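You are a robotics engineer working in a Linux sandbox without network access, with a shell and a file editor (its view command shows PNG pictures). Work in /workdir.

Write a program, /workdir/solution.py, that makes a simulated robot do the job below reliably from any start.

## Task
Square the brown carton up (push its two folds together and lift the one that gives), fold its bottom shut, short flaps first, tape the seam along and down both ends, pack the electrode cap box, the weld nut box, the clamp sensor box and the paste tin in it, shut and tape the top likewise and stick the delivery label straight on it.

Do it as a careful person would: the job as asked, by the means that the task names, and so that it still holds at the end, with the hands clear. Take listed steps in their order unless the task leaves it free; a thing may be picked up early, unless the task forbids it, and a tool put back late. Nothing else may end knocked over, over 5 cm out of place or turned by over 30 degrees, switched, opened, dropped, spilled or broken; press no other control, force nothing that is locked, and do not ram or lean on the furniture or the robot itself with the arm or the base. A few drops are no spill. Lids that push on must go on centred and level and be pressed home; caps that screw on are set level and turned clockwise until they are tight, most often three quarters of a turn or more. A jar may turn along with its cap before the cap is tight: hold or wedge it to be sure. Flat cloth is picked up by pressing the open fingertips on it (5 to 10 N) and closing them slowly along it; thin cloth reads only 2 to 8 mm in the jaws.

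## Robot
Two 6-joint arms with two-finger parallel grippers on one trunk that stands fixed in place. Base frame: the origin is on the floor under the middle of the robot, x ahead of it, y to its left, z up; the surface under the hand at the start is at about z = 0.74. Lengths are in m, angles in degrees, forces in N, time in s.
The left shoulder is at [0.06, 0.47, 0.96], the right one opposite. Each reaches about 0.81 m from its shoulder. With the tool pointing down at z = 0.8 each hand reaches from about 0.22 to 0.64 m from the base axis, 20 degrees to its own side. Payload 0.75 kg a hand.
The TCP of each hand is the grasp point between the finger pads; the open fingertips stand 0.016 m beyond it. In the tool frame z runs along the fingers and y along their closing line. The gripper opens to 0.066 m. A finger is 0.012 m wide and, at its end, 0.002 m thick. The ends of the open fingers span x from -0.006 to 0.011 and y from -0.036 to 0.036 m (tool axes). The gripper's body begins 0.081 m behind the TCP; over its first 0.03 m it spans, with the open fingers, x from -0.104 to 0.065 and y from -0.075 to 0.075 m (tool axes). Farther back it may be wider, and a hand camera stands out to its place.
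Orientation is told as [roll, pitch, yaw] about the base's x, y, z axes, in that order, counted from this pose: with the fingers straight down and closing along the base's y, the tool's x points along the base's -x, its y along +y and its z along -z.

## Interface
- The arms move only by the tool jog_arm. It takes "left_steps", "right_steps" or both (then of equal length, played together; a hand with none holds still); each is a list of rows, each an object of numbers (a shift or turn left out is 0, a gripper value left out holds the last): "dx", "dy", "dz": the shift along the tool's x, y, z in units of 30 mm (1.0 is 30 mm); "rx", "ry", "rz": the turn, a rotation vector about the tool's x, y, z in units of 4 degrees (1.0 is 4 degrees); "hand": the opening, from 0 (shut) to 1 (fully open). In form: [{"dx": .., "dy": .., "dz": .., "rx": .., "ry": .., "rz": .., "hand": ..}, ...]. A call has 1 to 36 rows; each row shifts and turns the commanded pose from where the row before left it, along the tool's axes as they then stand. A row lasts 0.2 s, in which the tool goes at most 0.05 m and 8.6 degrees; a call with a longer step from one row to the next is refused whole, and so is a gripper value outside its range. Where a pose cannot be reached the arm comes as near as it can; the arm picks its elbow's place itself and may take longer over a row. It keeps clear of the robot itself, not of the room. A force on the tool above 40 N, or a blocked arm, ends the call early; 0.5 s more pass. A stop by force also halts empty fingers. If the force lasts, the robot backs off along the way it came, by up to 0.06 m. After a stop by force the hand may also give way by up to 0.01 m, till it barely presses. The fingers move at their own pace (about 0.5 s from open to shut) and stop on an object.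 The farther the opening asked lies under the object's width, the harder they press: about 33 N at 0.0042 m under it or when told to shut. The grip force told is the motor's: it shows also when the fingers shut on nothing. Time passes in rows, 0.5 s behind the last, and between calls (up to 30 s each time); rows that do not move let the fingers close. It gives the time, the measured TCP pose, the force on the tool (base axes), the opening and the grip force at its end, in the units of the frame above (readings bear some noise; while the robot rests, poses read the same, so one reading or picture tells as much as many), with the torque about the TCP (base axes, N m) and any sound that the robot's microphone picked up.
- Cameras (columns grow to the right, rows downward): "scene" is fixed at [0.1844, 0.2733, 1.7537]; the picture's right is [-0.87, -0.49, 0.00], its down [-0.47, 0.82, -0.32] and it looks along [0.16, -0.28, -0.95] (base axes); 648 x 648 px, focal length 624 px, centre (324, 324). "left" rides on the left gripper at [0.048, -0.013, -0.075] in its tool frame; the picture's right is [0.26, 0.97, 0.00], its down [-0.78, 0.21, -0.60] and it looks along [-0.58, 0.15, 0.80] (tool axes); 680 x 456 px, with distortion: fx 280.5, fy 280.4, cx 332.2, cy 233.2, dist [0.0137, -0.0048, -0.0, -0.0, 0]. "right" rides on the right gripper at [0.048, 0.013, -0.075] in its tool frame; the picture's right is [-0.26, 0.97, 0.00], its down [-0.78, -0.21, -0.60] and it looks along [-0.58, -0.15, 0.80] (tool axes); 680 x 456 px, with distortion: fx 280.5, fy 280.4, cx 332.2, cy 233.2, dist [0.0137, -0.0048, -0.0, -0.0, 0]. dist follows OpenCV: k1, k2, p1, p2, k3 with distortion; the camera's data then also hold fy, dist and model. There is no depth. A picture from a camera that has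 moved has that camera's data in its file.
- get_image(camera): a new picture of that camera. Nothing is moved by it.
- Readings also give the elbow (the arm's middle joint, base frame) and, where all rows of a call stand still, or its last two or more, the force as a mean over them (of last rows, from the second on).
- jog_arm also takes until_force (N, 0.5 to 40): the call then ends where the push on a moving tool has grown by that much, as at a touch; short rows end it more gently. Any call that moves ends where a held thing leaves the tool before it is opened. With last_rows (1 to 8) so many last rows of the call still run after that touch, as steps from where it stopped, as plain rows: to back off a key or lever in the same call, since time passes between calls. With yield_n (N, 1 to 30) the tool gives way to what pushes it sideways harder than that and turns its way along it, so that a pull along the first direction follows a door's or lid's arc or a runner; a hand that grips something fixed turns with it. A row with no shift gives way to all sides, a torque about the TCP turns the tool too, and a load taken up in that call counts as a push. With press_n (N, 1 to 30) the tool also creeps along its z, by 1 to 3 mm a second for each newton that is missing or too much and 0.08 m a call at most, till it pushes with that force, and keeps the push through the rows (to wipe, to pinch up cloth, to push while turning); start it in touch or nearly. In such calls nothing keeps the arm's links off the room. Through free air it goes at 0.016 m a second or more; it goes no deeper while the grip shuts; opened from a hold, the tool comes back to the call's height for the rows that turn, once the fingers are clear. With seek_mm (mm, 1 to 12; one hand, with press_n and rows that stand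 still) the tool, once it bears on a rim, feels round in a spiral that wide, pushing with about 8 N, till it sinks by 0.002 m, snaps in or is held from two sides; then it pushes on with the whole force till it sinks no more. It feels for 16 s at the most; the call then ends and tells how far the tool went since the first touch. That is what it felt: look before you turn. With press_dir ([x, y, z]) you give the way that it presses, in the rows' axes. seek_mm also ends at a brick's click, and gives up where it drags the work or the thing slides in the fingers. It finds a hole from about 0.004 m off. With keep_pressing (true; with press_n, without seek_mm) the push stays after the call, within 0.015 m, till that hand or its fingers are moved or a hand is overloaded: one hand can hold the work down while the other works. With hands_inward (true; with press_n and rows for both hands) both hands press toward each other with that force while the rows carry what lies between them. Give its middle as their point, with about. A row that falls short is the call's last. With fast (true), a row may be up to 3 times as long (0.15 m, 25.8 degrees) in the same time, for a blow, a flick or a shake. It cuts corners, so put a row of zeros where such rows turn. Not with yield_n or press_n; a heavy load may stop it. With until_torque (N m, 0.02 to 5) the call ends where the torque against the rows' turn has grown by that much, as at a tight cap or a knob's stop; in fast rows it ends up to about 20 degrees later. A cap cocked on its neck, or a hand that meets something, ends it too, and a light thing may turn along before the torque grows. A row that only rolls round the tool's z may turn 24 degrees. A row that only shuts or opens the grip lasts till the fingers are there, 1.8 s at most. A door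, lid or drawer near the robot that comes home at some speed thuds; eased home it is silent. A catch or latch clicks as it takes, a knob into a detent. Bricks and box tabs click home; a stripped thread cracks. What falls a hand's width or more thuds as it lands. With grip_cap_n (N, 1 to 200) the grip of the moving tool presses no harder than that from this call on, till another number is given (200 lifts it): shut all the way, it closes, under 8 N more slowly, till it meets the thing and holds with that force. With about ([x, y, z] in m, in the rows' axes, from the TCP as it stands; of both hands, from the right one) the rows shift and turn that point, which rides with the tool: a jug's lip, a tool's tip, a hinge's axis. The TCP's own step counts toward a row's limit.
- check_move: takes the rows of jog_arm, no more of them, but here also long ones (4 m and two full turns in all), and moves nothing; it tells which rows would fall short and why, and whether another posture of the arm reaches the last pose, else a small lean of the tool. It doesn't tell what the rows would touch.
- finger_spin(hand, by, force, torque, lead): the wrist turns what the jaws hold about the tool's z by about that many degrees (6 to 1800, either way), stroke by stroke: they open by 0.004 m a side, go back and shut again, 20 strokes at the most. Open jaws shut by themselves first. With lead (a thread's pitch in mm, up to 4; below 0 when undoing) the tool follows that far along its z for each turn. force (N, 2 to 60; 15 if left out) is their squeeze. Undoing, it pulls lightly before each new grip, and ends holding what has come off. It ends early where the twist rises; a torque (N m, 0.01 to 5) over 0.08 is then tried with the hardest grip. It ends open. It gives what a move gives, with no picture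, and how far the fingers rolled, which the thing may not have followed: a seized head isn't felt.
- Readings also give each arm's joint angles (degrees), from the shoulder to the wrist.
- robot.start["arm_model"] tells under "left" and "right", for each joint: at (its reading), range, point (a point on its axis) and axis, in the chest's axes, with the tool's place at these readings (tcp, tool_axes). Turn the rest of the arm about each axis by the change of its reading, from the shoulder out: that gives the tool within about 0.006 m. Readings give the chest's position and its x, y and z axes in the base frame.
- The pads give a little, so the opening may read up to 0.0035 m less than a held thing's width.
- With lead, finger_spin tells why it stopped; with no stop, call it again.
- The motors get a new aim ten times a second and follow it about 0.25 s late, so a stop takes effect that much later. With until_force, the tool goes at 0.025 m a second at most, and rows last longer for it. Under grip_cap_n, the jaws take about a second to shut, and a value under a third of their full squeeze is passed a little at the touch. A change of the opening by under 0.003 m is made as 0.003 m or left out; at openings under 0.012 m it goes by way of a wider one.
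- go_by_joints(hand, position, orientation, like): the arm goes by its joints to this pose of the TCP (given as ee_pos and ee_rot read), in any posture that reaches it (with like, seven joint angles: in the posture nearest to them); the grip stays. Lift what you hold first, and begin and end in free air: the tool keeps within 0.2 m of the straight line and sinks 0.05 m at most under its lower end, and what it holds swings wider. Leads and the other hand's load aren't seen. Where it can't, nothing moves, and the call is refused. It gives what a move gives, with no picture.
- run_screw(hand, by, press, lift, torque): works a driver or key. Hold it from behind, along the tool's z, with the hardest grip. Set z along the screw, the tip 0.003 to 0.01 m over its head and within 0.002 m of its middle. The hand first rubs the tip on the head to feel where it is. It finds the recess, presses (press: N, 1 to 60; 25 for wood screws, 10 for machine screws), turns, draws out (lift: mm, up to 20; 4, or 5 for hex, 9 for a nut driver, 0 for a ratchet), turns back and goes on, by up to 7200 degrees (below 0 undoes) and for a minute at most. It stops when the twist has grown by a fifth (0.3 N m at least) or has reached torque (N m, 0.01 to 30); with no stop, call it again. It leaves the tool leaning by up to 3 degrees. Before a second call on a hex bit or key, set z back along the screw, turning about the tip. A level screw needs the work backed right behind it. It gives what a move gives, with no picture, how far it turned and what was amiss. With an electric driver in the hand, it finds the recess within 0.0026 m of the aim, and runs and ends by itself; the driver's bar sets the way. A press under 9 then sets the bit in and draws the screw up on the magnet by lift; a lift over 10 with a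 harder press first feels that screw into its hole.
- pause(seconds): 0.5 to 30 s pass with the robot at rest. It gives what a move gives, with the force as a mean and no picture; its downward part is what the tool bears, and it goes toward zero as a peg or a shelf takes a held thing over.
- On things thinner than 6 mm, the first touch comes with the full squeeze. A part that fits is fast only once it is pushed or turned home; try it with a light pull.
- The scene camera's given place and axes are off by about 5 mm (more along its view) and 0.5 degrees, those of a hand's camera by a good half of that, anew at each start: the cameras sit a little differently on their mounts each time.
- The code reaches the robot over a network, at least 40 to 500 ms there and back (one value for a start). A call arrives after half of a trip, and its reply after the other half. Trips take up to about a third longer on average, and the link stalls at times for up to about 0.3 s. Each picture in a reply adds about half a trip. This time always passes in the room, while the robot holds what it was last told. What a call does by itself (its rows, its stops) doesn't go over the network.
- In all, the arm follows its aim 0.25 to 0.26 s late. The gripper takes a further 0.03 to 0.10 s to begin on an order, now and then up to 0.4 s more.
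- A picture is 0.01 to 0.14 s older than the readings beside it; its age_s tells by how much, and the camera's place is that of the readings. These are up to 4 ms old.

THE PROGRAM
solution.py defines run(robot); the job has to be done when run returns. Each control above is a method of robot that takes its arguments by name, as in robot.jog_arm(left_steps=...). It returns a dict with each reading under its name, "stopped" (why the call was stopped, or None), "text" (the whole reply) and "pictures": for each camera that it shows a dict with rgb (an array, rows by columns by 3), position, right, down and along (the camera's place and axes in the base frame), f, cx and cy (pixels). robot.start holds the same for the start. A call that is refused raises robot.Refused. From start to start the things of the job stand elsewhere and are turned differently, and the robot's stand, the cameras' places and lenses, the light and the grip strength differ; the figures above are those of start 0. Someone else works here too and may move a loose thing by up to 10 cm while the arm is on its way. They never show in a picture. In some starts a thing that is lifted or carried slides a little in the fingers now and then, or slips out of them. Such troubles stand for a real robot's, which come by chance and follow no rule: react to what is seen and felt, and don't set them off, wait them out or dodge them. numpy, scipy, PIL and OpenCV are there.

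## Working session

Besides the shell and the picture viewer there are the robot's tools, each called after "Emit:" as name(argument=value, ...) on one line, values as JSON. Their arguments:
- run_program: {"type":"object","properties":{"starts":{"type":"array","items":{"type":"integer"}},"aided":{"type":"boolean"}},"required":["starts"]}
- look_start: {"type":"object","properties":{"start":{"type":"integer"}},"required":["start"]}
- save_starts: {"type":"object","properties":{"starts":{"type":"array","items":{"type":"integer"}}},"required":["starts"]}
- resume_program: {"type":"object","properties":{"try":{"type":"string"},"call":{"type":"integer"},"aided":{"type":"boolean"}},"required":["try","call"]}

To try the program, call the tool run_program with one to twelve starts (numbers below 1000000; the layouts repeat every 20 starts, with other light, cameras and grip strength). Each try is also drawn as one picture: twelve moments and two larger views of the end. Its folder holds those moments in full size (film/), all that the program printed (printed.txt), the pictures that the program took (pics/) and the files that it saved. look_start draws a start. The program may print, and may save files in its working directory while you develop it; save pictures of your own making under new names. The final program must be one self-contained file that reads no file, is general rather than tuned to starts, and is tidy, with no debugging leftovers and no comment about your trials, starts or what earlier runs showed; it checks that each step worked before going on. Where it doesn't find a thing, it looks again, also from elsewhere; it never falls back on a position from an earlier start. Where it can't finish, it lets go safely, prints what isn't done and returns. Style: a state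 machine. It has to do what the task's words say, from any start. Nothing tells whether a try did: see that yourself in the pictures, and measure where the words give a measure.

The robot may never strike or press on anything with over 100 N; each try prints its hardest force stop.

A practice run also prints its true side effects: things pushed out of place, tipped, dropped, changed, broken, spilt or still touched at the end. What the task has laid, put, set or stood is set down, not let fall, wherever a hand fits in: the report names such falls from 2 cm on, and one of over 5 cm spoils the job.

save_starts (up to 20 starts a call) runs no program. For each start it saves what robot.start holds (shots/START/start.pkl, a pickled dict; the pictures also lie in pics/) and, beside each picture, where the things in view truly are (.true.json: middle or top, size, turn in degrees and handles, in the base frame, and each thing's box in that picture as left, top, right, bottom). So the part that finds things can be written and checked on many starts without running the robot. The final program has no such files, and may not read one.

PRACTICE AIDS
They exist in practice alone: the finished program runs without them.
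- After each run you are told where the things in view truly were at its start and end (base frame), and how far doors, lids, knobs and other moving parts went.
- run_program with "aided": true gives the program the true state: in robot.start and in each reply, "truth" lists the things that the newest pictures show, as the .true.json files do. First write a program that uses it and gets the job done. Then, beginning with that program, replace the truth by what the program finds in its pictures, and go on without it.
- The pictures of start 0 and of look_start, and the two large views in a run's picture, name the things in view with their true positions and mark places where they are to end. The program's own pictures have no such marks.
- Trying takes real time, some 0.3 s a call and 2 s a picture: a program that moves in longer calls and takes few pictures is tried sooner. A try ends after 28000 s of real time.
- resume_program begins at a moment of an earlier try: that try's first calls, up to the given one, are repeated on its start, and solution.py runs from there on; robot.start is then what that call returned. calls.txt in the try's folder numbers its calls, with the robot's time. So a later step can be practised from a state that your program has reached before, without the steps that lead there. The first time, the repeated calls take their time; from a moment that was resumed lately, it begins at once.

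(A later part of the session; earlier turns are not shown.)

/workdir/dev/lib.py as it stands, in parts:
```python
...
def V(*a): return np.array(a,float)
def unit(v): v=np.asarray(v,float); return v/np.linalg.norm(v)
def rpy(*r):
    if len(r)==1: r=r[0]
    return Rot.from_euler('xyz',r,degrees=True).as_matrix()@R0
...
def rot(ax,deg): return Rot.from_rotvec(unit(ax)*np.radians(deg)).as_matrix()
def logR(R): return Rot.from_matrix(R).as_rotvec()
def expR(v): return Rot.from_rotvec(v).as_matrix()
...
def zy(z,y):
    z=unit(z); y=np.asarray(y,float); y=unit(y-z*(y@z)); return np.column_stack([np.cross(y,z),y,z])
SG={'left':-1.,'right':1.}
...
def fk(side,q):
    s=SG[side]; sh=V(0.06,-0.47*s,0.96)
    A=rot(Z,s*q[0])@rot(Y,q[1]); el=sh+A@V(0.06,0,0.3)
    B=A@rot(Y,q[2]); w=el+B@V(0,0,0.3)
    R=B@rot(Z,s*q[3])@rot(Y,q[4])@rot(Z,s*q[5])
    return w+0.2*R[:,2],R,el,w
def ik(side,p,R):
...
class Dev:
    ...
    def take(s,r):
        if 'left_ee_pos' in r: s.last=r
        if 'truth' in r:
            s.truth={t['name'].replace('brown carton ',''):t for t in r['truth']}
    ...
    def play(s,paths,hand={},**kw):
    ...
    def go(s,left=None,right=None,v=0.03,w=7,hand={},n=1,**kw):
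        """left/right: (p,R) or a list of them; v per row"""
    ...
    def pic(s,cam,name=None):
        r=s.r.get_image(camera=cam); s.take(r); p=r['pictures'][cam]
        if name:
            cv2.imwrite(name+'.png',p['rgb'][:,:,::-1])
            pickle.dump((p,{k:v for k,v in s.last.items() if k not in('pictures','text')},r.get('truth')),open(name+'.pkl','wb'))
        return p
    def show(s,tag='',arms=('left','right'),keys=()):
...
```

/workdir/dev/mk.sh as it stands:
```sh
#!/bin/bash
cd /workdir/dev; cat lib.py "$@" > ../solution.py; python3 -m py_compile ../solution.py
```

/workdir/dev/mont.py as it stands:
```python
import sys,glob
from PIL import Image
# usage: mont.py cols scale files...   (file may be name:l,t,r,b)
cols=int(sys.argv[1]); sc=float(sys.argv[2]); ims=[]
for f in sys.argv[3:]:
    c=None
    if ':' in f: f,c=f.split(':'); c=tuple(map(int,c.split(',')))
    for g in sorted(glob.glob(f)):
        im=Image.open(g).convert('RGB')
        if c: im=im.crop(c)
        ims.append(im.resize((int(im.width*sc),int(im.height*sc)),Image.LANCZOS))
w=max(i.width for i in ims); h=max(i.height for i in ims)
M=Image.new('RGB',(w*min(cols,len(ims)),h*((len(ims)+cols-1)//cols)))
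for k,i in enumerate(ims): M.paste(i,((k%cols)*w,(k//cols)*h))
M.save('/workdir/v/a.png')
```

```bash
cd /workdir/runs/004_start7; cat printed.txt; python3 ../../dev/mont.py 3 0.8 'r[123].png' 'l[123].png' 's?.png:0,150,648,606'
```

```text
 t=7 | l p=[ 0.335 -0.024  0.77 ] e=[ 0 -2  6] r=[-30   0   0] F=[-1  2  6] w=0.0000 | r p=[ 0.339 -0.479  0.774] e=[ 4  5 10] r=[36 -1  1] F=[-12   4  34] w=0.0000
STOPPED stopped in row 2 (right hand): the force on the tool passed its limit at 42 N (the readings are from after the stop); the commanded pose is now the measured one
 t=8 | l p=[ 0.335 -0.024  0.766] e=[0 0 0] r=[-30   0   0] F=[ 5 -7 -4] w=0.0000 | r p=[ 0.34  -0.478  0.775] e=[0 0 0] r=[36 -2  1] F=[-3  1  4] w=0.0000
STOPPED stopped in row 6 (right hand): the force on the tool passed its limit at 42 N (the readings are from after the stop); the commanded pose is now the measured one
 t=10 | l p=[ 0.335 -0.025  0.764] e=[0 0 0] r=[-31   0   0] F=[-1  0 -1] w=0.0000 | r p=[ 0.341 -0.48   0.769] e=[0 0 0] r=[35 -1  0] F=[-2  2  4] w=0.0000
STOPPED stopped in row 7 (right hand): the force on the tool passed its limit at 44 N (the readings are from after the stop); the commanded pose is now the measured one
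 t=14 | l p=[ 0.335 -0.025  0.758] e=[0 0 0] r=[-30   0   0] F=[ 3 -3 -2] w=0.0000 | r p=[ 0.344 -0.48   0.768] e=[0 0 0] r=[35 -1 -1] F=[-2  2  5] w=0.0000 | brown carton ([0.335, -0.165, 0.742], -90.0, 0) | left wall 2.0
STOPPED stopped in row 8 (right hand): the force on the tool passed its limit at 45 N (the readings are from after the stop); the commanded pose is now the measured one
 t=16 | l p=[ 0.335 -0.026  0.758] e=[0 0 0] r=[-30   0   0] F=[-3  4 -1] w=0.0000 | r p=[ 0.346 -0.48   0.768] e=[0 0 0] r=[34 -2 -2] F=[-3  2  3] w=0.0000 | brown carton ([0.335, -0.165, 0.742], -90.0, 0) | left wall 2.0
STOPPED stopped in row 9 (right hand): the force on the tool passed its limit at 50 N (the readings are from after the stop); the commanded pose is now the measured one
 t=19 | l p=[ 0.336 -0.029  0.757] e=[0 0 0] r=[-30   0   0] F=[-4  5 -1] w=0.0000 | r p=[ 0.348 -0.481  0.767] e=[0 0 0] r=[34 -2 -2] F=[-3  1  4] w=0.0000 | brown carton ([0.335, -0.165, 0.742], -90.0, 0) | left wall 2.0
STOPPED stopped in row 10 (right hand): the force on the tool passed its limit at 44 N (the readings are from after the stop); the commanded pose is now the measured one
 t=22 | l p=[ 0.336 -0.032  0.756] e=[0 0 0] r=[-30   0   0] F=[-2  3 -1] w=0.0000 | r p=[ 0.35  -0.48   0.767] e=[0 0 0] r=[34 -3 -3] F=[-3  2  5] w=0.0000 | brown carton ([0.335, -0.165, 0.742], -90.0, 0) | left wall 2.0
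STOPPED stopped in row 12 (right hand): the force on the tool passed its limit at 44 N (the readings are from after the stop); the commanded pose is now the measured one
 t=25 | l p=[ 0.336 -0.035  0.758] e=[0 0 0] r=[-30   0   0] F=[-6  6  1] w=0.0000 | r p=[ 0.352 -0.48   0.766] e=[0 0 0] r=[33 -3 -4] F=[-2  2  5] w=0.0000 | brown carton ([0.335, -0.165, 0.742], -90.0, 0) | left wall 2.0
STOPPED stopped in row 13 (right hand): the force on the tool passed its limit at 42 N (the readings are from after the stop); the commanded pose is now the measured one
 t=28 | l p=[ 0.337 -0.039  0.756] e=[0 0 0] r=[-30   0   0] F=[0 0 0] w=0.0000 | r p=[ 0.354 -0.474  0.766] e=[0 0 0] r=[33 -3 -4] F=[-1  4  5] w=0.0000 | brown carton ([0.335, -0.165, 0.742], -90.0, 0) | left wall 2.0
 t=32 | l p=[ 0.337 -0.039  0.756] e=[2 1 4] r=[-30   0   0] F=[-5  8  3] w=0.0000 | r p=[ 0.346 -0.462  0.767] e=[ 11 -15   4] r=[34 -2 -2] F=[ 5 -6 11] w=0.0000 | brown carton ([0.335, -0.165, 0.742], -90.0, 0) | left wall 2.0
 t=33 | l p=[ 0.337 -0.039  0.756] e=[2 1 4] r=[-30   0   0] F=[-5  8  4] w=0.0000 | r p=[ 0.336 -0.451  0.771] e=[ 1 -5 -3] r=[35  0 -1] F=[ 6 -2 -9] w=0.0000 | brown carton ([0.335, -0.166, 0.742], -90.0, 0) | left wall 2.0
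 t=35 | l p=[ 0.337 -0.039  0.756] e=[2 1 4] r=[-30   0   0] F=[-3  7  3] w=0.0000 | r p=[ 0.337 -0.449  0.783] e=[ 2 -5 -4] r=[35  0 -1] F=[ 7 -3 -9] w=0.0000 | brown carton ([0.335, -0.166, 0.742], -90.0, 0) | left wall 2.0
 t=36 | l p=[ 0.337 -0.039  0.756] e=[2 1 4] r=[-30   0   0] F=[-5  6  2] w=0.0000 | r p=[ 0.337 -0.447  0.795] e=[ 2 -5 -3] r=[35  0 -1] F=[ 7 -3 -7] w=0.0000 | brown carton ([0.335, -0.166, 0.742], -90.0, 0) | left wall 2.0
 t=38 | l p=[ 0.337 -0.04   0.756] e=[2 1 4] r=[-30   0   0] F=[-4  6  3] w=0.0000 | r p=[ 0.336 -0.442  0.811] e=[ 2 -6 -4] r=[35  0 -1] F=[ 8 -2 -8] w=0.0000 | brown carton ([0.335, -0.166, 0.742], -90.0, 0) | left wall 2.0
 t=40 | l p=[ 0.337 -0.04   0.756] e=[2 0 4] r=[-30   0   0] F=[-4  6  2] w=0.0000 | r p=[ 0.336 -0.431  0.833] e=[ 1 -6 -3] r=[35  0 -1] F=[ 8 -1 -7] w=0.0000 | brown carton ([0.335, -0.166, 0.742], -90.0, 0) | left wall 2.0
 t=42 | l p=[ 0.337 -0.04   0.756] e=[2 0 4] r=[-30   0   0] F=[-3  6  2] w=0.0000 | r p=[ 0.336 -0.414  0.857] e=[ 1 -5 -4] r=[35  0 -1] F=[ 6 -1 -5] w=0.0000 | brown carton ([0.335, -0.166, 0.742], -90.0, 0) | left wall 2.0
```

View /workdir/v/a.png

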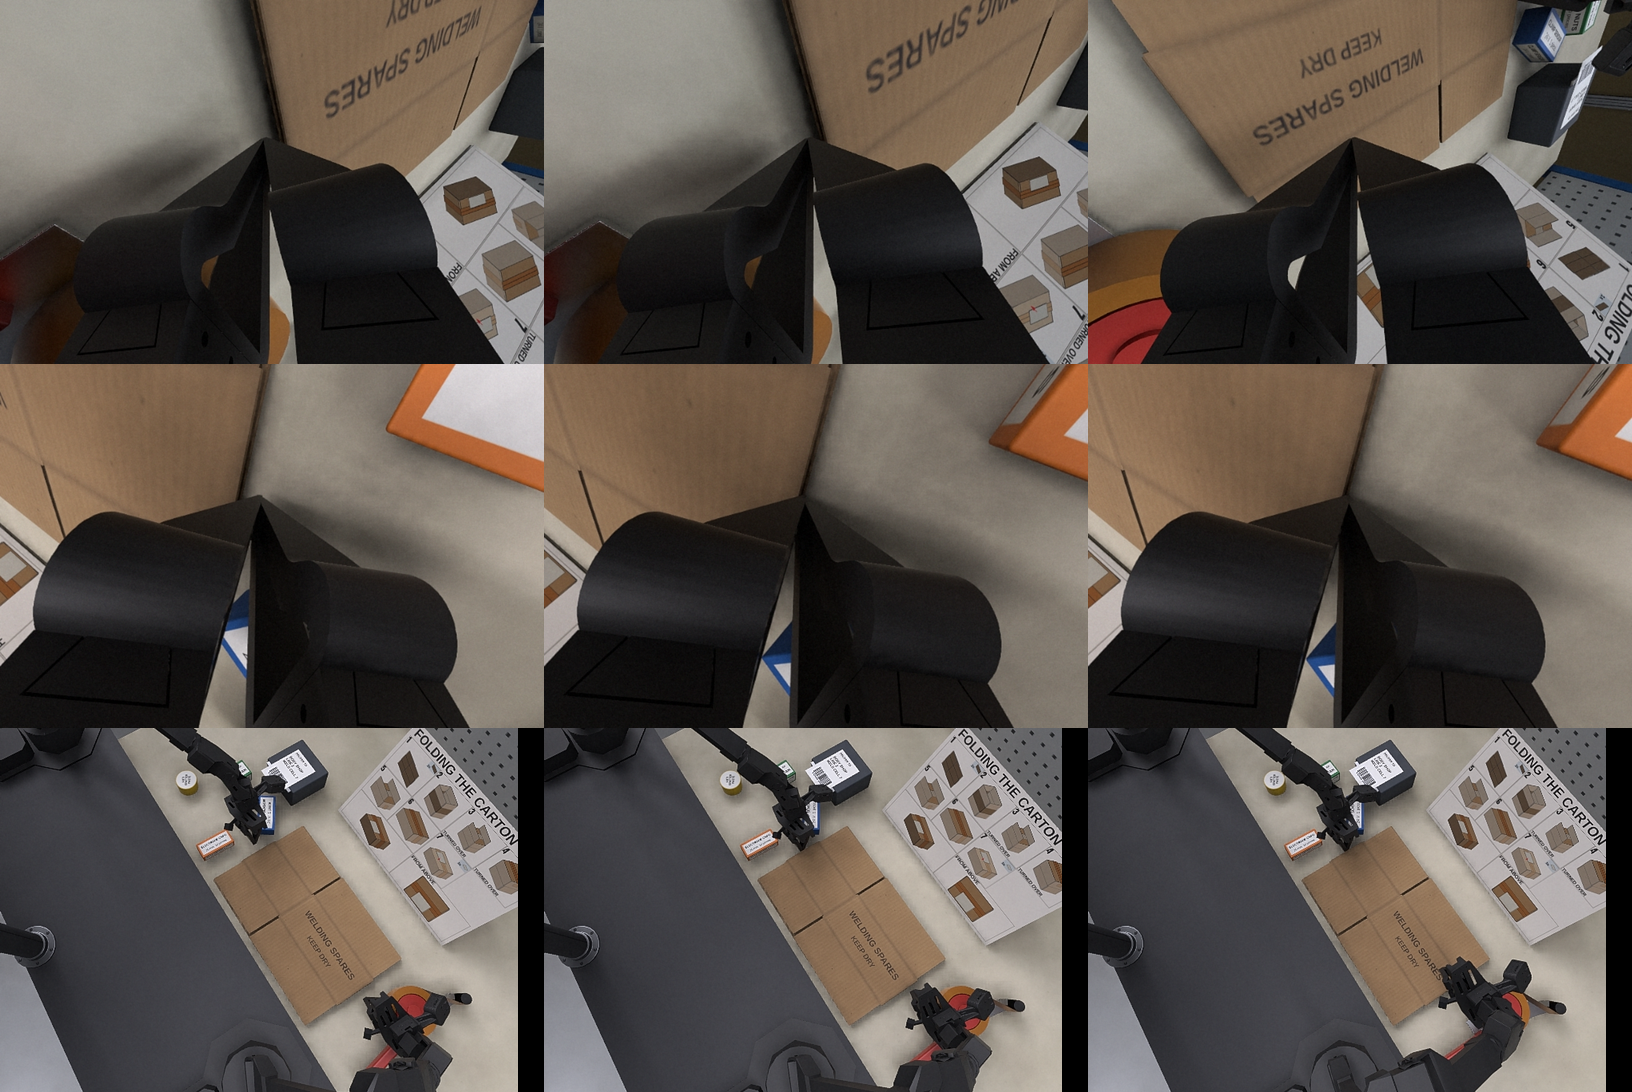

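```bash
cd /workdir/dev; cat >> lib.py <<'EOF'
def tip(p,R): return (np.array(p,float)-0.016*R[:,2],R)
def proj(c,P):
    P=np.atleast_2d(P)-np.array(c['position']); z=P@np.array(c['along']); x=P@np.array(c['right'])/z; y=P@np.array(c['down'])/z
    k=c.get('dist',[0,0]); r2=np.minimum(x*x+y*y,3); g=1+k[0]*r2+k[1]*r2*r2
    return np.column_stack([c['f']*x*g+c['cx'],c.get('fy',c['f'])*y*g+c['cy']])
def camlook(a,campos,target,down):
    s=SG[a]
    al=V(-0.58,-0.15*s,0.80); dn=V(-0.78,-0.21*s,-0.60); C=zy(al,dn)
    W=zy(np.array(target)-campos,down); R=W@C.T
    return np.array(campos)-R@V(0.048,0.013*s,-0.075),R
EOF
cat > e3.py <<'EOF'
def run(robot):
    d=Dev(robot)
    L=(V(0.36,0.08,1.02),rpy(0,0,-90)@rot(Y,45))
    print(ik('left',*L))
    d.go(right=(V(0.36,-0.12,0.98),rpy(0,0,0)),left=L)
    for i,(yaw,h) in enumerate(((0,1),(90,1),(90,0),(-90,0),(0,0))):
        d.go(right=(None,rpy(0,0,yaw)),hand={'right':h},n=4);d.show()
        d.pic('left','g%d'%i)
EOF
./mk.sh e3.py; python3 -c "
from lib import *
R=rpy(0,0,-90)@rot(Y,45); print(R, ik('left',V(0.36,0.08,1.02),R), R@V(-0.58,0.15,0.8))"
```

```text
[[-0.      1.     -0.    ]
 [ 0.7071  0.      0.7071]
 [ 0.7071  0.     -0.7071]] [] [ 0.15    0.1556 -0.9758]
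```

```bash
cd /workdir/dev; sed -i 's/L=(V(0.36,0.08,1.02),rpy(0,0,-90)@rot(Y,45))/L=camlook("left",V(0.36,0.17,1.05),V(0.36,-0.12,0.96),-Z)/' e3.py; ./mk.sh e3.py; python3 -c "
from lib import *
L=camlook('left',V(0.36,0.17,1.05),V(0.36,-0.12,0.96),-Z); print(L, ik('left',*L))"
```

```text
(array([0.3594, 0.0827, 1.0283]), array([[-0.2565, -0.9665, -0.0048],
       [ 0.3251, -0.0817, -0.9421],
       [ 0.9102, -0.2433,  0.3352]])) [array([ 33.5142,  25.7255, 118.3621, 127.9524,  88.2068,  14.4376]), array([  33.5142,   25.7255,  118.3621,  -52.0476,  -88.2068, -165.5624])]
```

Emit:
run_program(starts=[4])

```text
start 4: the program ran to its end; ended at 20 s after 11 calls; force stops 0; side effects: none; picture: runs/005_start4/film.png
truly, at the start (base frame, m): brown carton middle [0.385, -0.115, 0.742], turned -90.0 degrees; electrode cap box middle [0.474, 0.271, 0.754], turned -18.0 degrees; brown carton inside top [0.34, -0.115, 0.828], turned -90.0 degrees; weld nut box middle [0.335, 0.27, 0.759], turned -117.0 degrees; clamp sensor box middle [0.438, 0.105, 0.757], turned -178.0 degrees; paste tin middle [0.569, -0.02, 0.758], turned -154.0 degrees; delivery label middle [0.55, 0.125, 0.815], turned -90.0 degrees; label feeder middle [0.576, 0.125, 0.777], turned -90.0 degrees; brown carton left bottom flap middle [0.295, -0.08, 0.749], turned to 0.0 degrees (shut 90.0, open 0.0); brown carton left wall middle [0.385, -0.08, 0.749], turned to 2.0 degrees (shut 90.0, open 0.0); brown carton front bottom flap middle [0.291, -0.115, 0.742], turned to 0.0 degrees (shut 90.0, open 0.0); brown carton left top flap middle [0.475, -0.08, 0.749], turned to 0.0 degrees (shut 90.0, open 0.0); brown carton front top flap middle [0.479, -0.115, 0.742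], turned to 0.0 degrees (shut 90.0, open 0.0); brown carton back bottom flap middle [0.291, -0.285, 0.752], turned to 0.0 degrees (shut 90.0, open 0.0); brown carton back wall middle [0.385, -0.285, 0.752], turned to 178.0 degrees (shut 90.0, open 0.0); brown carton back top flap middle [0.479, -0.285, 0.752], turned to 0.0 degrees (shut 90.0, open 0.0)
truly, at the end (base frame, m): brown carton middle [0.385, -0.115, 0.742], turned -90.0 degrees; electrode cap box middle [0.474, 0.271, 0.754], turned -18.0 degrees; brown carton inside top [0.34, -0.115, 0.828], turned -90.0 degrees; weld nut box middle [0.335, 0.27, 0.759], turned -117.0 degrees; clamp sensor box middle [0.438, 0.105, 0.757], turned -178.0 degrees; paste tin middle [0.569, -0.02, 0.758], turned -154.0 degrees; delivery label middle [0.55, 0.125, 0.815], turned -90.0 degrees; brown carton left wall middle [0.385, -0.08, 0.749], turned to 2.0 degrees (shut 90.0, open 0.0); brown carton left bottom flap middle [0.295, -0.08, 0.749], turned to 0.0 degrees (shut 90.0, open 0.0); brown carton front bottom flap middle [0.291, -0.115, 0.742], turned to 0.0 degrees (shut 90.0, open 0.0); brown carton left top flap middle [0.475, -0.08, 0.749], turned to 0.0 degrees (shut 90.0, open 0.0); brown carton front top flap middle [0.479, -0.115, 0.742], turned to 0.0 degrees (shut 90.0, open 0.0); brown carton back wall middle [0.385, -0.285, 0.752], turned to 178.0 degrees (shut 90.0, open 0.0); brown carton back bottom flap middle [0.291, -0.285, 0.752], turned to 0.0 degrees (shut 90.0, open 0.0); brown carton back top flap middle [0.479, -0.285, 0.752], turned to 0.0 degrees (shut 90.0, open 0.0); label feeder middle [0.576, 0.125, 0.777], turned -90.0 degrees
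truly, parts that move: brown carton left bottom flap turns from 90 (shut) to 0 (open) degrees: 0 at the start, 0 to 0 on the way, 0 at the end; brown carton left wall turns from 90 (shut) to 0 (open) degrees: 2 at the start, 2 to 2 on the way, 2 at the end; brown carton front bottom flap turns from 90 (shut) to 0 (open) degrees: 0 at the start, 0 to 0 on the way, 0 at the end; brown carton left top flap turns from 90 (shut) to 0 (open) degrees: 0 at the start, 0 to 0 on the way, 0 at the end; brown carton front top flap turns from 90 (shut) to 0 (open) degrees: 0 at the start, 0 to 0 on the way, 0 at the end; brown carton back bottom flap turns from 90 (shut) to 0 (open) degrees: 0 at the start, 0 to 0 on the way, 0 at the end; brown carton back wall turns from 90 (shut) to 0 (open) degrees: 178 at the start, 178 to 178 on the way, 178 at the end; brown carton back top flap turns from 90 (shut) to 0 (open) degrees: 0 at the start, 0 to 0 on the way, 0 at the end
[array([ 33.5142,  25.7255, 118.3621, 127.9524,  88.2068,  14.4376]), array([  33.5142,   25.7255,  118.3621,  -52.0476,  -88.2068, -165.5624])]
 t=6 | l p=[0.361 0.082 1.032] e=[1 0 4] r=[-143   65  -51] F=[0 0 4] w=0.0660 | r p=[ 0.359 -0.119  0.985] e=[-1  1  5] r=[0 0 0] F=[2 3 4] w=0.0660
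 t=9 | l p=[0.36  0.082 1.032] e=[1 0 4] r=[-143   65  -51] F=[0 0 4] w=0.0660 | r p=[ 0.36  -0.119  0.984] e=[0 1 4] r=[ 0  0 90] F=[-3 -3  0] w=0.0660
 t=11 | l p=[0.361 0.082 1.032] e=[1 0 3] r=[-143   65  -51] F=[1 0 4] w=0.0660 | r p=[ 0.36  -0.119  0.983] e=[0 1 3] r=[ 0  0 90] F=[4 3 3] w=0.0000
 t=17 | l p=[0.36  0.082 1.031] e=[1 0 3] r=[-143   65  -51] F=[0 1 3] w=0.0660 | r p=[ 0.36  -0.119  0.982] e=[0 1 2] r=[  0   0 -90] F=[3 3 3] w=0.0000
 t=20 | l p=[0.36  0.082 1.031] e=[1 0 2] r=[-144   65  -51] F=[-1  1  2] w=0.0660 | r p=[ 0.359 -0.12   0.982] e=[-1  0  2] r=[0 0 0] F=[0 0 1] w=0.0000
```

```bash
cd /workdir/dev; cat > ov.py <<'EOF'
from lib import *
import sys
ims=[]
for i in range(5):
    c,r,_=pickle.load(open(f'../runs/005_start4/g{i}.pkl','rb'))
    p=np.array(r['right_ee_pos']);R=rpy(r['right_ee_rot'])
    # rectify onto tool plane
    ax=0 if i in(0,4) else 1
    u,v=np.meshgrid(np.arange(-130,130,0.5)/1000,np.arange(-260,30,0.5)/1000)
    P=p+u.reshape(-1,1)*R[:,ax]+v.reshape(-1,1)*R[:,2]
    uv=proj(c,P).reshape(*u.shape,2).astype(np.float32)
    im=cv2.remap(c['rgb'],uv[...,0],uv[...,1],cv2.INTER_CUBIC)
    im=(255*(im/255.)**0.5).astype(np.uint8)
    for k in range(-120,130,20):
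        im[::4,(k+130)*2]=(255,0,0) if k else (0,255,0)
        cv2.putText(im,str(k),((k+130)*2-12,575),0,0.35,(0,0,255))
    for k in range(-240,30,20):
        im[(k+260)*2,::4]=(255,0,0) if k else (0,255,0)
        cv2.putText(im,str(k),(0,(k+260)*2),0,0.35,(0,0,255))
    ims.append(im)
cv2.imwrite('../v/a.png',np.hstack([ims[0],ims[1],ims[2],ims[3]])[:,:,::-1])
EOF
python3 ov.py
```

```text
(no output)
```

View /workdir/v/a.png

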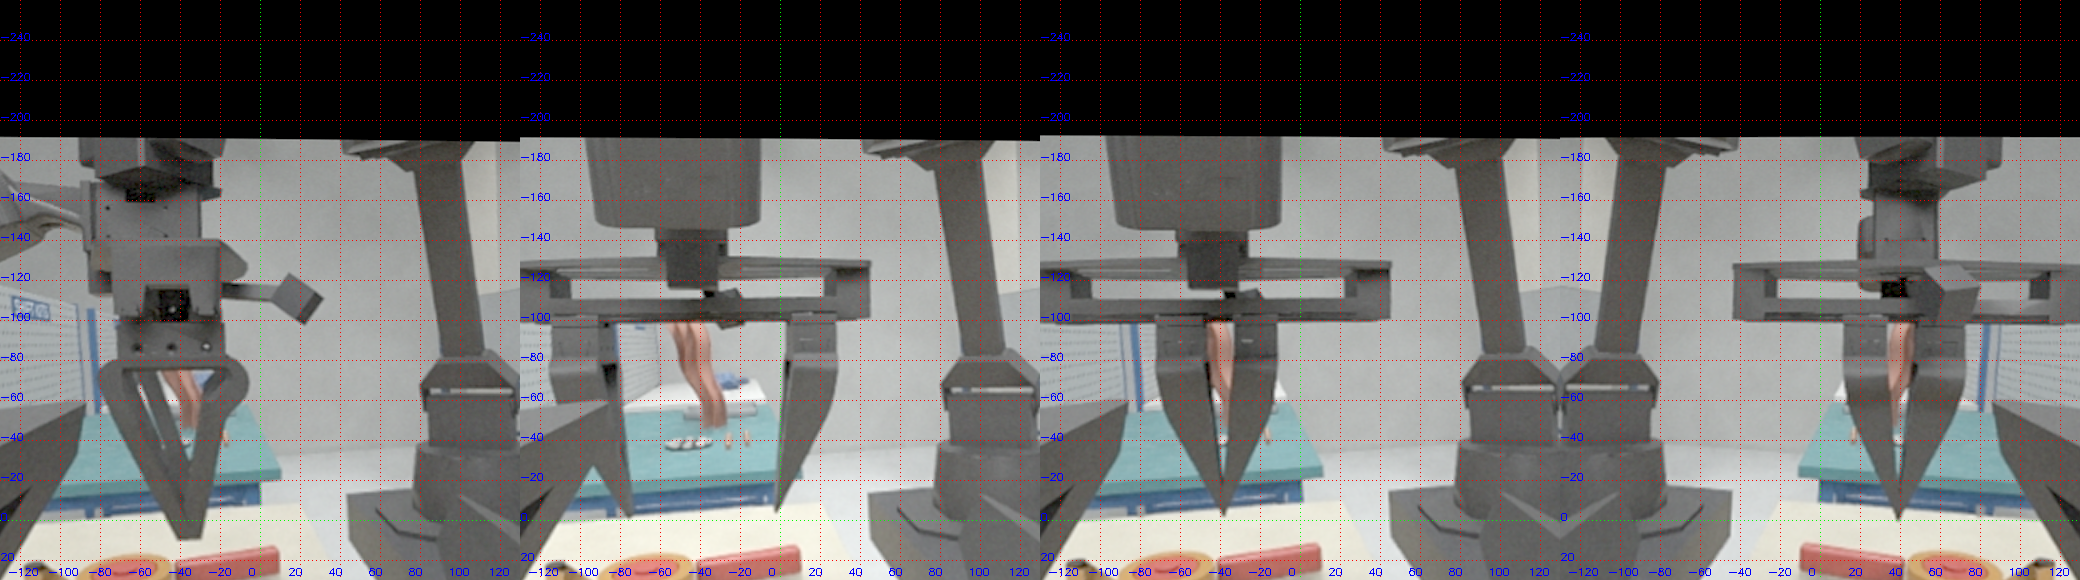

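```bash
cd /workdir/dev; cat >> lib.py <<'EOF'
def ikn(a,p,R,q0):
    S=ik(a,np.array(p,float),R)
    return min(S,key=lambda q:np.abs(q-q0).sum()) if S else None
def jpath(a,q0,q1,v=0.04,w=7.5):
    for n in range(1,200):
        P=[fk(a,q0+(q1-q0)*k/n)[:2] for k in range(n+1)]
        if all(np.linalg.norm(A[0]-B[0])<v and np.degrees(np.linalg.norm(logR(A[1].T@B[1])))<w for A,B in zip(P,P[1:])) and np.abs(q1-q0).max()/n<12: return P[1:]
def goq(d,hand={},**T):
    paths={}
    for a,t in T.items():
        q0=ikn(a,*d.cmd[a],d.q(a))
        if q0 is None: q0=d.q(a)
        q1=ikn(a,*t,q0) if len(t)==2 else np.array(t,float)
        paths[a]=jpath(a,q0,q1)
    n=max(map(len,paths.values()))
    return d.play({a:P+[P[-1]]*(n-len(P)) for a,P in paths.items()},hand)
EOF
cat > e4.py <<'EOF'
def sample(a,rng,n):
    out=[]; s=SG[a]
    while len(out)<n:
        q=V(rng.uniform(0,70),rng.uniform(-40,45),rng.uniform(50,140),rng.uniform(-80,80),rng.uniform(20,115),rng.uniform(-120,150))
        p,R,e,w=fk(a,q)
        if not(0.28<p[0]<0.5 and 0.9<p[2]<1.15 and w[2]>1.0 and w[0]<0.5 and (-0.5<p[1]<0.0 if a=='right' else -0.15<p[1]<0.3)): continue
        c=p+R@V(0.048,0.013*s,-0.075); al=R@unit(V(-0.58,-0.15*s,0.80)+0.3*V(0.78,0.21*s,0.6))
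        t=V(0.5,-0.2,0.78) if a=='right' else V(0.5,-0.08,0.78)
        if unit(t-c)@al<np.cos(np.radians(28)): continue
        out.append(q)
    o=[out.pop(0)]
    while out:
        k=np.argmin([np.abs(q-o[-1]).max() for q in out]); o.append(out.pop(k))
    return o
def run(robot):
    d=Dev(robot); rng=np.random.default_rng(1)
    park={'left':(V(0.3,0.45,1.05),rpy(0,0,0)),'right':(V(0.3,-0.6,1.05),rpy(0,0,0))}
    goq(d,**park); d.pic('scene','scene')
    for a in ('right','left'):
        for i,q in enumerate(sample(a,rng,30)):
            goq(d,**{a:q}); d.take(robot.pause(seconds=0.5)); d.pic(a,'%s%02d'%(a,i))
        goq(d,**{a:park[a]})
EOF
./mk.sh e4.py
```

```text
(no output)
```

Emit:
run_program(starts=[7,5], aided=true)

```text
start 7: the program ran to its end; ended at 261 s after 185 calls; force stops 0; side effects: none; picture: runs/006_start7/film.png
truly, at the start (base frame, m): brown carton middle [0.335, -0.165, 0.742], turned -90.0 degrees; electrode cap box middle [0.25, 0.025, 0.754], turned -2.0 degrees; brown carton inside top [0.29, -0.165, 0.828], turned -90.0 degrees; weld nut box middle [0.396, 0.162, 0.759], turned -178.0 degrees; clamp sensor box middle [0.402, 0.024, 0.757], turned 55.0 degrees; paste tin middle [0.276, 0.214, 0.758], turned 58.0 degrees; delivery label middle [0.5, 0.075, 0.815], turned -90.0 degrees; brown carton back top flap middle [0.429, -0.335, 0.752], turned to 0.0 degrees (shut 90.0, open 0.0); brown carton back wall middle [0.335, -0.335, 0.752], turned to 178.0 degrees (shut 90.0, open 0.0); leaflet middle [0.669, -0.27, 0.873], turned -90.0 degrees; brown carton front top flap middle [0.429, -0.165, 0.742], turned to 0.0 degrees (shut 90.0, open 0.0); brown carton left top flap middle [0.425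, -0.13, 0.749], turned to 0.0 degrees (shut 90.0, open 0.0); brown carton left wall middle [0.335, -0.13, 0.749], turned to 2.0 degrees (shut 90.0, open 0.0); brown carton back bottom flap middle [0.241, -0.335, 0.752], turned to 0.0 degrees (shut 90.0, open 0.0); red tape gun middle [0.374, -0.566, 0.769], turned 10.0 degrees; brown carton front bottom flap middle [0.241, -0.165, 0.742], turned to 0.0 degrees (shut 90.0, open 0.0)
truly, at the end (base frame, m): brown carton middle [0.335, -0.165, 0.742], turned -90.0 degrees; electrode cap box middle [0.25, 0.025, 0.754], turned -2.0 degrees; brown carton inside top [0.29, -0.165, 0.828], turned -90.0 degrees; weld nut box middle [0.396, 0.162, 0.759], turned -178.0 degrees; clamp sensor box middle [0.402, 0.024, 0.757], turned 55.0 degrees; paste tin middle [0.276, 0.214, 0.758], turned 58.0 degrees; delivery label middle [0.5, 0.075, 0.815], turned -90.0 degrees; red tape gun middle [0.374, -0.566, 0.769], turned 10.0 degrees; brown carton right wall middle [0.335, -0.37, 0.745], turned to 2.0 degrees (shut 90.0, open 0.0); brown carton right bottom flap middle [0.245, -0.37, 0.745], turned to -0.0 degrees (shut 90.0, open 0.0); brown carton back wall middle [0.335, -0.335, 0.752], turned to 178.0 degrees (shut 90.0, open 0.0); brown carton right top flap middle [0.425, -0.37, 0.745], turned to -0.0 degrees (shut 90.0, open 0.0); brown carton back bottom flap middle [0.241, -0.335, 0.752], turned to 0.0 degrees (shut 90.0, open 0.0); brown carton back top flap middle [0.429, -0.335, 0.752], turned to 0.0 degrees (shut 90.0, open 0.0)
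truly, parts that move: brown carton back top flap turns from 90 (shut) to 0 (open) degrees: 0 at the start, 0 to 0 on the way, 0 at the end; brown carton back wall turns from 90 (shut) to 0 (open) degrees: 178 at the start, 178 to 178 on the way, 178 at the end; brown carton front top flap turns from 90 (shut) to 0 (open) degrees: 0 at the start, 0 to 0 on the way, 0 at the end; brown carton left top flap turns from 90 (shut) to 0 (open) degrees: 0 at the start, 0 to 0 on the way, 0 at the end; brown carton left wall turns from 90 (shut) to 0 (open) degrees: 2 at the start, 2 to 2 on the way, 2 at the end; brown carton back bottom flap turns from 90 (shut) to 0 (open) degrees: 0 at the start, 0 to 0 on the way, 0 at the end; brown carton front bottom flap turns from 90 (shut) to 0 (open) degrees: 0 at the start, 0 to 0 on the way, 0 at the end; brown carton left bottom flap turns from 90 (shut) to 0 (open) degrees: 0 at the start, 0 to 0 on the way, 0 at the end

start 5: the program ran to its end; ended at 275 s after 185 calls; force stops 0; side effects: none; picture: runs/006_start5/film.png
truly, at the start (base frame, m): brown carton middle [0.385, -0.215, 0.742], turned -90.0 degrees; electrode cap box middle [0.3, -0.025, 0.754], turned -2.0 degrees; brown carton inside top [0.34, -0.215, 0.828], turned -90.0 degrees; weld nut box middle [0.356, 0.17, 0.759], turned 100.0 degrees; clamp sensor box middle [0.428, 0.061, 0.757], turned -50.0 degrees; paste tin middle [0.451, 0.16, 0.758], turned 171.0 degrees; delivery label middle [0.55, 0.025, 0.815], turned -90.0 degrees; brown carton left wall middle [0.385, -0.18, 0.749], turned to 2.0 degrees (shut 90.0, open 0.0); brown carton front bottom flap middle [0.291, -0.215, 0.742], turned to 0.0 degrees (shut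 90.0, open 0.0); brown carton left bottom flap middle [0.295, -0.18, 0.749], turned to 0.0 degrees (shut 90.0, open 0.0); brown carton back wall middle [0.385, -0.385, 0.752], turned to 178.0 degrees (shut 90.0, open 0.0); brown carton back bottom flap middle [0.291, -0.385, 0.752], turned to 0.0 degrees (shut 90.0, open 0.0); brown carton front top flap middle [0.479, -0.215, 0.742], turned to 0.0 degrees (shut 90.0, open 0.0); brown carton left top flap middle [0.475, -0.18, 0.749], turned to 0.0 degrees (shut 90.0, open 0.0); brown carton back top flap middle [0.479, -0.385, 0.752], turned to 0.0 degrees (shut 90.0, open 0.0); leaflet middle [0.719, -0.32, 0.873], turned -90.0 degrees
truly, at the end (base frame, m): brown carton middle [0.385, -0.215, 0.742], turned -90.0 degrees; electrode cap box middle [0.3, -0.025, 0.754], turned -2.0 degrees; brown carton inside top [0.34, -0.215, 0.828], turned -90.0 degrees; weld nut box middle [0.356, 0.17, 0.759], turned 100.0 degrees; clamp sensor box middle [0.428, 0.061, 0.757], turned -50.0 degrees; paste tin middle [0.451, 0.16, 0.758], turned 171.0 degrees; delivery label middle [0.55, 0.025, 0.815], turned -90.0 degrees; red tape gun middle [0.424, -0.616, 0.769], turned 10.0 degrees; brown carton right bottom flap middle [0.295, -0.42, 0.745], turned to -0.0 degrees (shut 90.0, open 0.0); brown carton right wall middle [0.385, -0.42, 0.745], turned to 2.0 degrees (shut 90.0, open 0.0); brown carton back bottom flap middle [0.291, -0.385, 0.752], turned to 0.0 degrees (shut 90.0, open 0.0); brown carton back wall middle [0.385, -0.385, 0.752], turned to 178.0 degrees (shut 90.0, open 0.0); brown carton right top flap middle [0.475, -0.42, 0.745], turned to -0.0 degrees (shut 90.0, open 0.0); brown carton back top flap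 middle [0.479, -0.385, 0.752], turned to 0.0 degrees (shut 90.0, open 0.0)
truly, parts that move: brown carton left wall turns from 90 (shut) to 0 (open) degrees: 2 at the start, 2 to 2 on the way, 2 at the end; brown carton front bottom flap turns from 90 (shut) to 0 (open) degrees: 0 at the start, 0 to 0 on the way, 0 at the end; brown carton left bottom flap turns from 90 (shut) to 0 (open) degrees: 0 at the start, 0 to 0 on the way, 0 at the end; brown carton back wall turns from 90 (shut) to 0 (open) degrees: 178 at the start, 178 to 178 on the way, 178 at the end; brown carton back bottom flap turns from 90 (shut) to 0 (open) degrees: 0 at the start, 0 to 0 on the way, 0 at the end; brown carton front top flap turns from 90 (shut) to 0 (open) degrees: 0 at the start, 0 to 0 on the way, 0 at the end; brown carton left top flap turns from 90 (shut) to 0 (open) degrees: 0 at the start, 0 to 0 on the way, 0 at the end; brown carton back top flap turns from 90 (shut) to 0 (open) degrees: 0 at the start, 0 to 0 on the way, 0 at the end
```

```bash
cd /workdir/dev; cat > sfm.py <<'EOF'
from lib import *
import sys,glob
from scipy.optimize import least_squares
from scipy.sparse import lil_matrix
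D=sys.argv[1]
F=sorted(glob.glob(D+'/right*.pkl'))+sorted(glob.glob(D+'/left*.pkl'))+[D+'/scene.pkl']
S=[pickle.load(open(f,'rb')) for f in F]
sift=cv2.SIFT_create(contrastThreshold=0.02)
def norm(c,uv):
    K=np.array([[c['f'],0,c['cx']],[0,c.get('fy',c['f']),c['cy']],[0,0,1]])
    return cv2.undistortPoints(uv.reshape(-1,1,2).astype(float),K,np.array(c.get('dist',np.zeros(5)),float)).reshape(-1,2)
KP=[];DS=[];C0=[]
for c,r,_ in S:
    g=cv2.cvtColor(c['rgb'],cv2.COLOR_RGB2GRAY)
    m=cv2.erode((cv2.GaussianBlur(g,(0,0),6)>70).astype(np.uint8),np.ones((5,5)))
    k,ds=sift.detectAndCompute(g,m); uv=np.array([p.pt for p in k])-0.25+0.5
    ds=np.sqrt(ds/ds.sum(1,keepdims=True)).astype(np.float32)
    n=norm(c,uv); R=np.column_stack([c['right'],c['down'],c['along']]); u,_,vt=np.linalg.svd(R); R=u@vt
    KP.append(n);DS.append(ds);C0.append((np.array(c['position']),R))
bf=cv2.BFMatcher(); par={}
def find(x):
    while par.setdefault(x,x)!=x: x=par[x]
    return x
def rays(i,idx): 
    v=np.c_[KP[i][idx],np.ones(len(idx))]@C0[i][1].T; return v/np.linalg.norm(v,axis=1,keepdims=True)
for i in range(len(S)):
    for j in range(i):
        m=[a for a,b in bf.knnMatch(DS[i],DS[j],k=2) if a.distance<0.72*b.distance]
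        if len(m)<12: continue
        ia=np.array([a.queryIdx for a in m]);ib=np.array([a.trainIdx for a in m])
        a,b=rays(i,ia),rays(j,ib)
        def hit(o,v):
            t=(0.76-o[2])/np.minimum(v[:,2],-1e-3); return o+t[:,None]*v
        E,ok=cv2.findEssentialMat(KP[i][ia],KP[j][ib],np.eye(3),cv2.RANSAC,0.999,1.0/280)
        if E is None or ok.sum()<12: continue
        ok=ok.ravel()>0
        for x,y in zip(ia[ok],ib[ok]): par[find((i,x))]=find((j,y))
T={}
for x in list(par): T.setdefault(find(x),[]).append(x)
T=[t for t in T.values() if len(t)>=3 and len({i for i,_ in t})==len(t)]
def tri(t,C):
    A=np.zeros((3,3));b=np.zeros(3)
    for i,k in t:
        v=unit(C[i][1]@np.r_[KP[i][k],1]);M=np.eye(3)-np.outer(v,v);A+=M;b+=M@C[i][0]
    return np.linalg.solve(A+1e-9*np.eye(3),b),np.linalg.eigvalsh(A)[0]
P=[tri(t,C0) for t in T]
keep=[k for k,(p,e) in enumerate(P) if e>0.02 and 0.1<p[0]<0.82 and 0.65<p[2]<1.05 and abs(p[1])<0.7]
T=[T[k] for k in keep];P=np.array([P[k][0] for k in keep])
ci=np.array([i for t in T for i,_ in t]);pi=np.array([n for n,t in enumerate(T) for _ in t]);ob=np.array([KP[i][k] for t in T for i,k in t])
print(len(T),len(ob),np.bincount(ci,minlength=len(S)))
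N=len(S);cp=np.array([c[0] for c in C0]);cR=np.array([c[1] for c in C0]);cp0=cp.copy();cR0=cR.copy()
import scipy.sparse as sp, scipy.sparse.linalg as sl
def skew(v):
    M=np.zeros(v.shape[:-1]+(3,3));M[...,0,1]=-v[...,2];M[...,0,2]=v[...,1];M[...,1,0]=v[...,2];M[...,1,2]=-v[...,0];M[...,2,0]=-v[...,1];M[...,2,1]=v[...,0];return M
for it,sc in enumerate([20]*4+[8]*4+[3]*5+[1.5]*6+[0.7]*10):
    dv=P[pi]-cp[ci]; x=np.einsum('nji,nj->ni',cR[ci],dv); e=(x[:,:2]/x[:,2:]-ob)*280
    Jx=np.zeros((len(x),2,3));Jx[:,0,0]=Jx[:,1,1]=1/x[:,2];Jx[:,:,2]=-x[:,:2]/x[:,2:]**2;Jx*=280
    JP=Jx@cR[ci].transpose(0,2,1);JR=JP@skew(dv)
    w=1/np.sqrt(1+(e**2).sum(1)/sc**2)*(x[:,2]>0.05)
    J=np.concatenate([-JP,JR,JP],2)*w[:,None,None]
    cols=np.concatenate([ci[:,None]*6+np.arange(6),N*6+pi[:,None]*3+np.arange(3)],1)
    A=sp.csr_matrix((J.ravel(),(np.repeat(np.arange(2*len(x)),9),np.repeat(cols,2,0).ravel())),shape=(2*len(x),6*N+3*len(P)))
    pw=np.r_[np.tile([1/0.03]*3+[1/0.2]*3,N),np.full(3*len(P),3.)]
    pr=np.r_[np.c_[cp-cp0,[logR(a@b.T) for a,b in zip(cR,cR0)]].ravel(),np.zeros(3*len(P))]
    dx=sl.spsolve((A.T@A+sp.diags(pw**2)).tocsc(),-(A.T@(e*w[:,None]).ravel())-pw**2*pr)
    dc=dx[:6*N].reshape(N,6);cp+=dc[:,:3];cR=np.array([expR(a)@b for a,b in zip(dc[:,3:],cR)]);P+=dx[6*N:].reshape(-1,3)
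en=np.linalg.norm(e,axis=1);print('median',np.median(en),(en<1).mean())
good=np.bincount(ci[en<1],minlength=N)
pickle.dump((F,cp,cR,cp0,cR0,good,P,[s[1] for s in S]),open(D+'/sfm.out','wb'))
for i in range(0,N,3): print(F[i][-11:-4],good[i],np.round((cp[i]-cp0[i])*1000),np.round(np.degrees(logR(cR[i]@cR0[i].T)),1))
EOF
time python3 sfm.py ../runs/006_start7; python3 sfm.py ../runs/006_start5 | head -4
```

```text
1330 8884 [208 314 112 165 130 102 243 182  92 204 178 202 171 139 157 254  86  58  72 145  76 166 172 139 148 140 137  54 111  42 116 187 170 137 139 132 187  49  30 120 100 207 196 181 180 142 102  79 124
 176 240 208 198 152  81 184 165 140 105  92 166]
median 0.28629916010243295 0.8574966231427285
right00 190 [-1. -3.  3.] [ 2.9 -2.3  1.7]
right03 141 [-3. -5.  3.] [0.3 3.3 2.1]
right06 214 [-6. -1.  4.] [ 1.5 -0.8  2.7]
right09 194 [-0. -1.  2.] [ 0.5 -0.7  0.5]
right12 152 [-2.  1.  1.] [2.2 0.6 1.9]
right15 224 [ 1. -0. -4.] [0.1 2.7 2.2]
right18 64 [0. 5. 1.] [2.  0.3 2.9]
right21 137 [-0.  3. -0.] [ 1.  -0.7  1.2]
right24 127 [ 1. -4.  0.] [-0.8  0.2 -0.1]
right27 43 [-4. -2.  0.] [-0.2  2.3  0.7]
/left00 100 [ 3.  5. -1.] [ 0.1  0.1 -0.2]
/left03 117 [ 3. -3.  2.] [-0.   0.2  0. ]
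/left06 156 [ 1. -6.  2.] [0.  0.4 0.1]
/left09 97 [ 4. -0.  3.] [0.1 0.2 0.3]
/left12 160 [ 4. -3.  3.] [-0.2  0.2 -0. ]
/left15 120 [-2.  3. -3.] [-0.3  0.  -0.1]
/left18 114 [-4.  1. -1.] [-0.3  0.2 -0.2]
/left21 187 [ 3.  4. -2.] [ 0.   0.1 -0. ]
/left24 52 [ 2.  6. -3.] [ 0.7 -0.2  0.5]
/left27 115 [-4. -1. -2.] [ 0.2  0.5 -0.2]
7/scene 148 [-9.  8. -4.] [ 0.3 -0.9  0.3]
1511 10655 [263 403 168 209 160 115 256 321 103 305 258 338 255 158 143 380 182  85  66 137  82 308 214 148 151 163 140  79 153  41 158 189 217 128 182 148 227  69  36 122  76 186 161 217 171 136 170 111 178
 185 235 195 194 111 124 203 170 167 162 115 128]
median 0.28369576889469905 0.8656968559361802
right00 249 [-9. -5. -3.] [ 0.6 -0.5  1.8]
real	1m27.012s
user	1m36.687s
sys	0m1.514s
```

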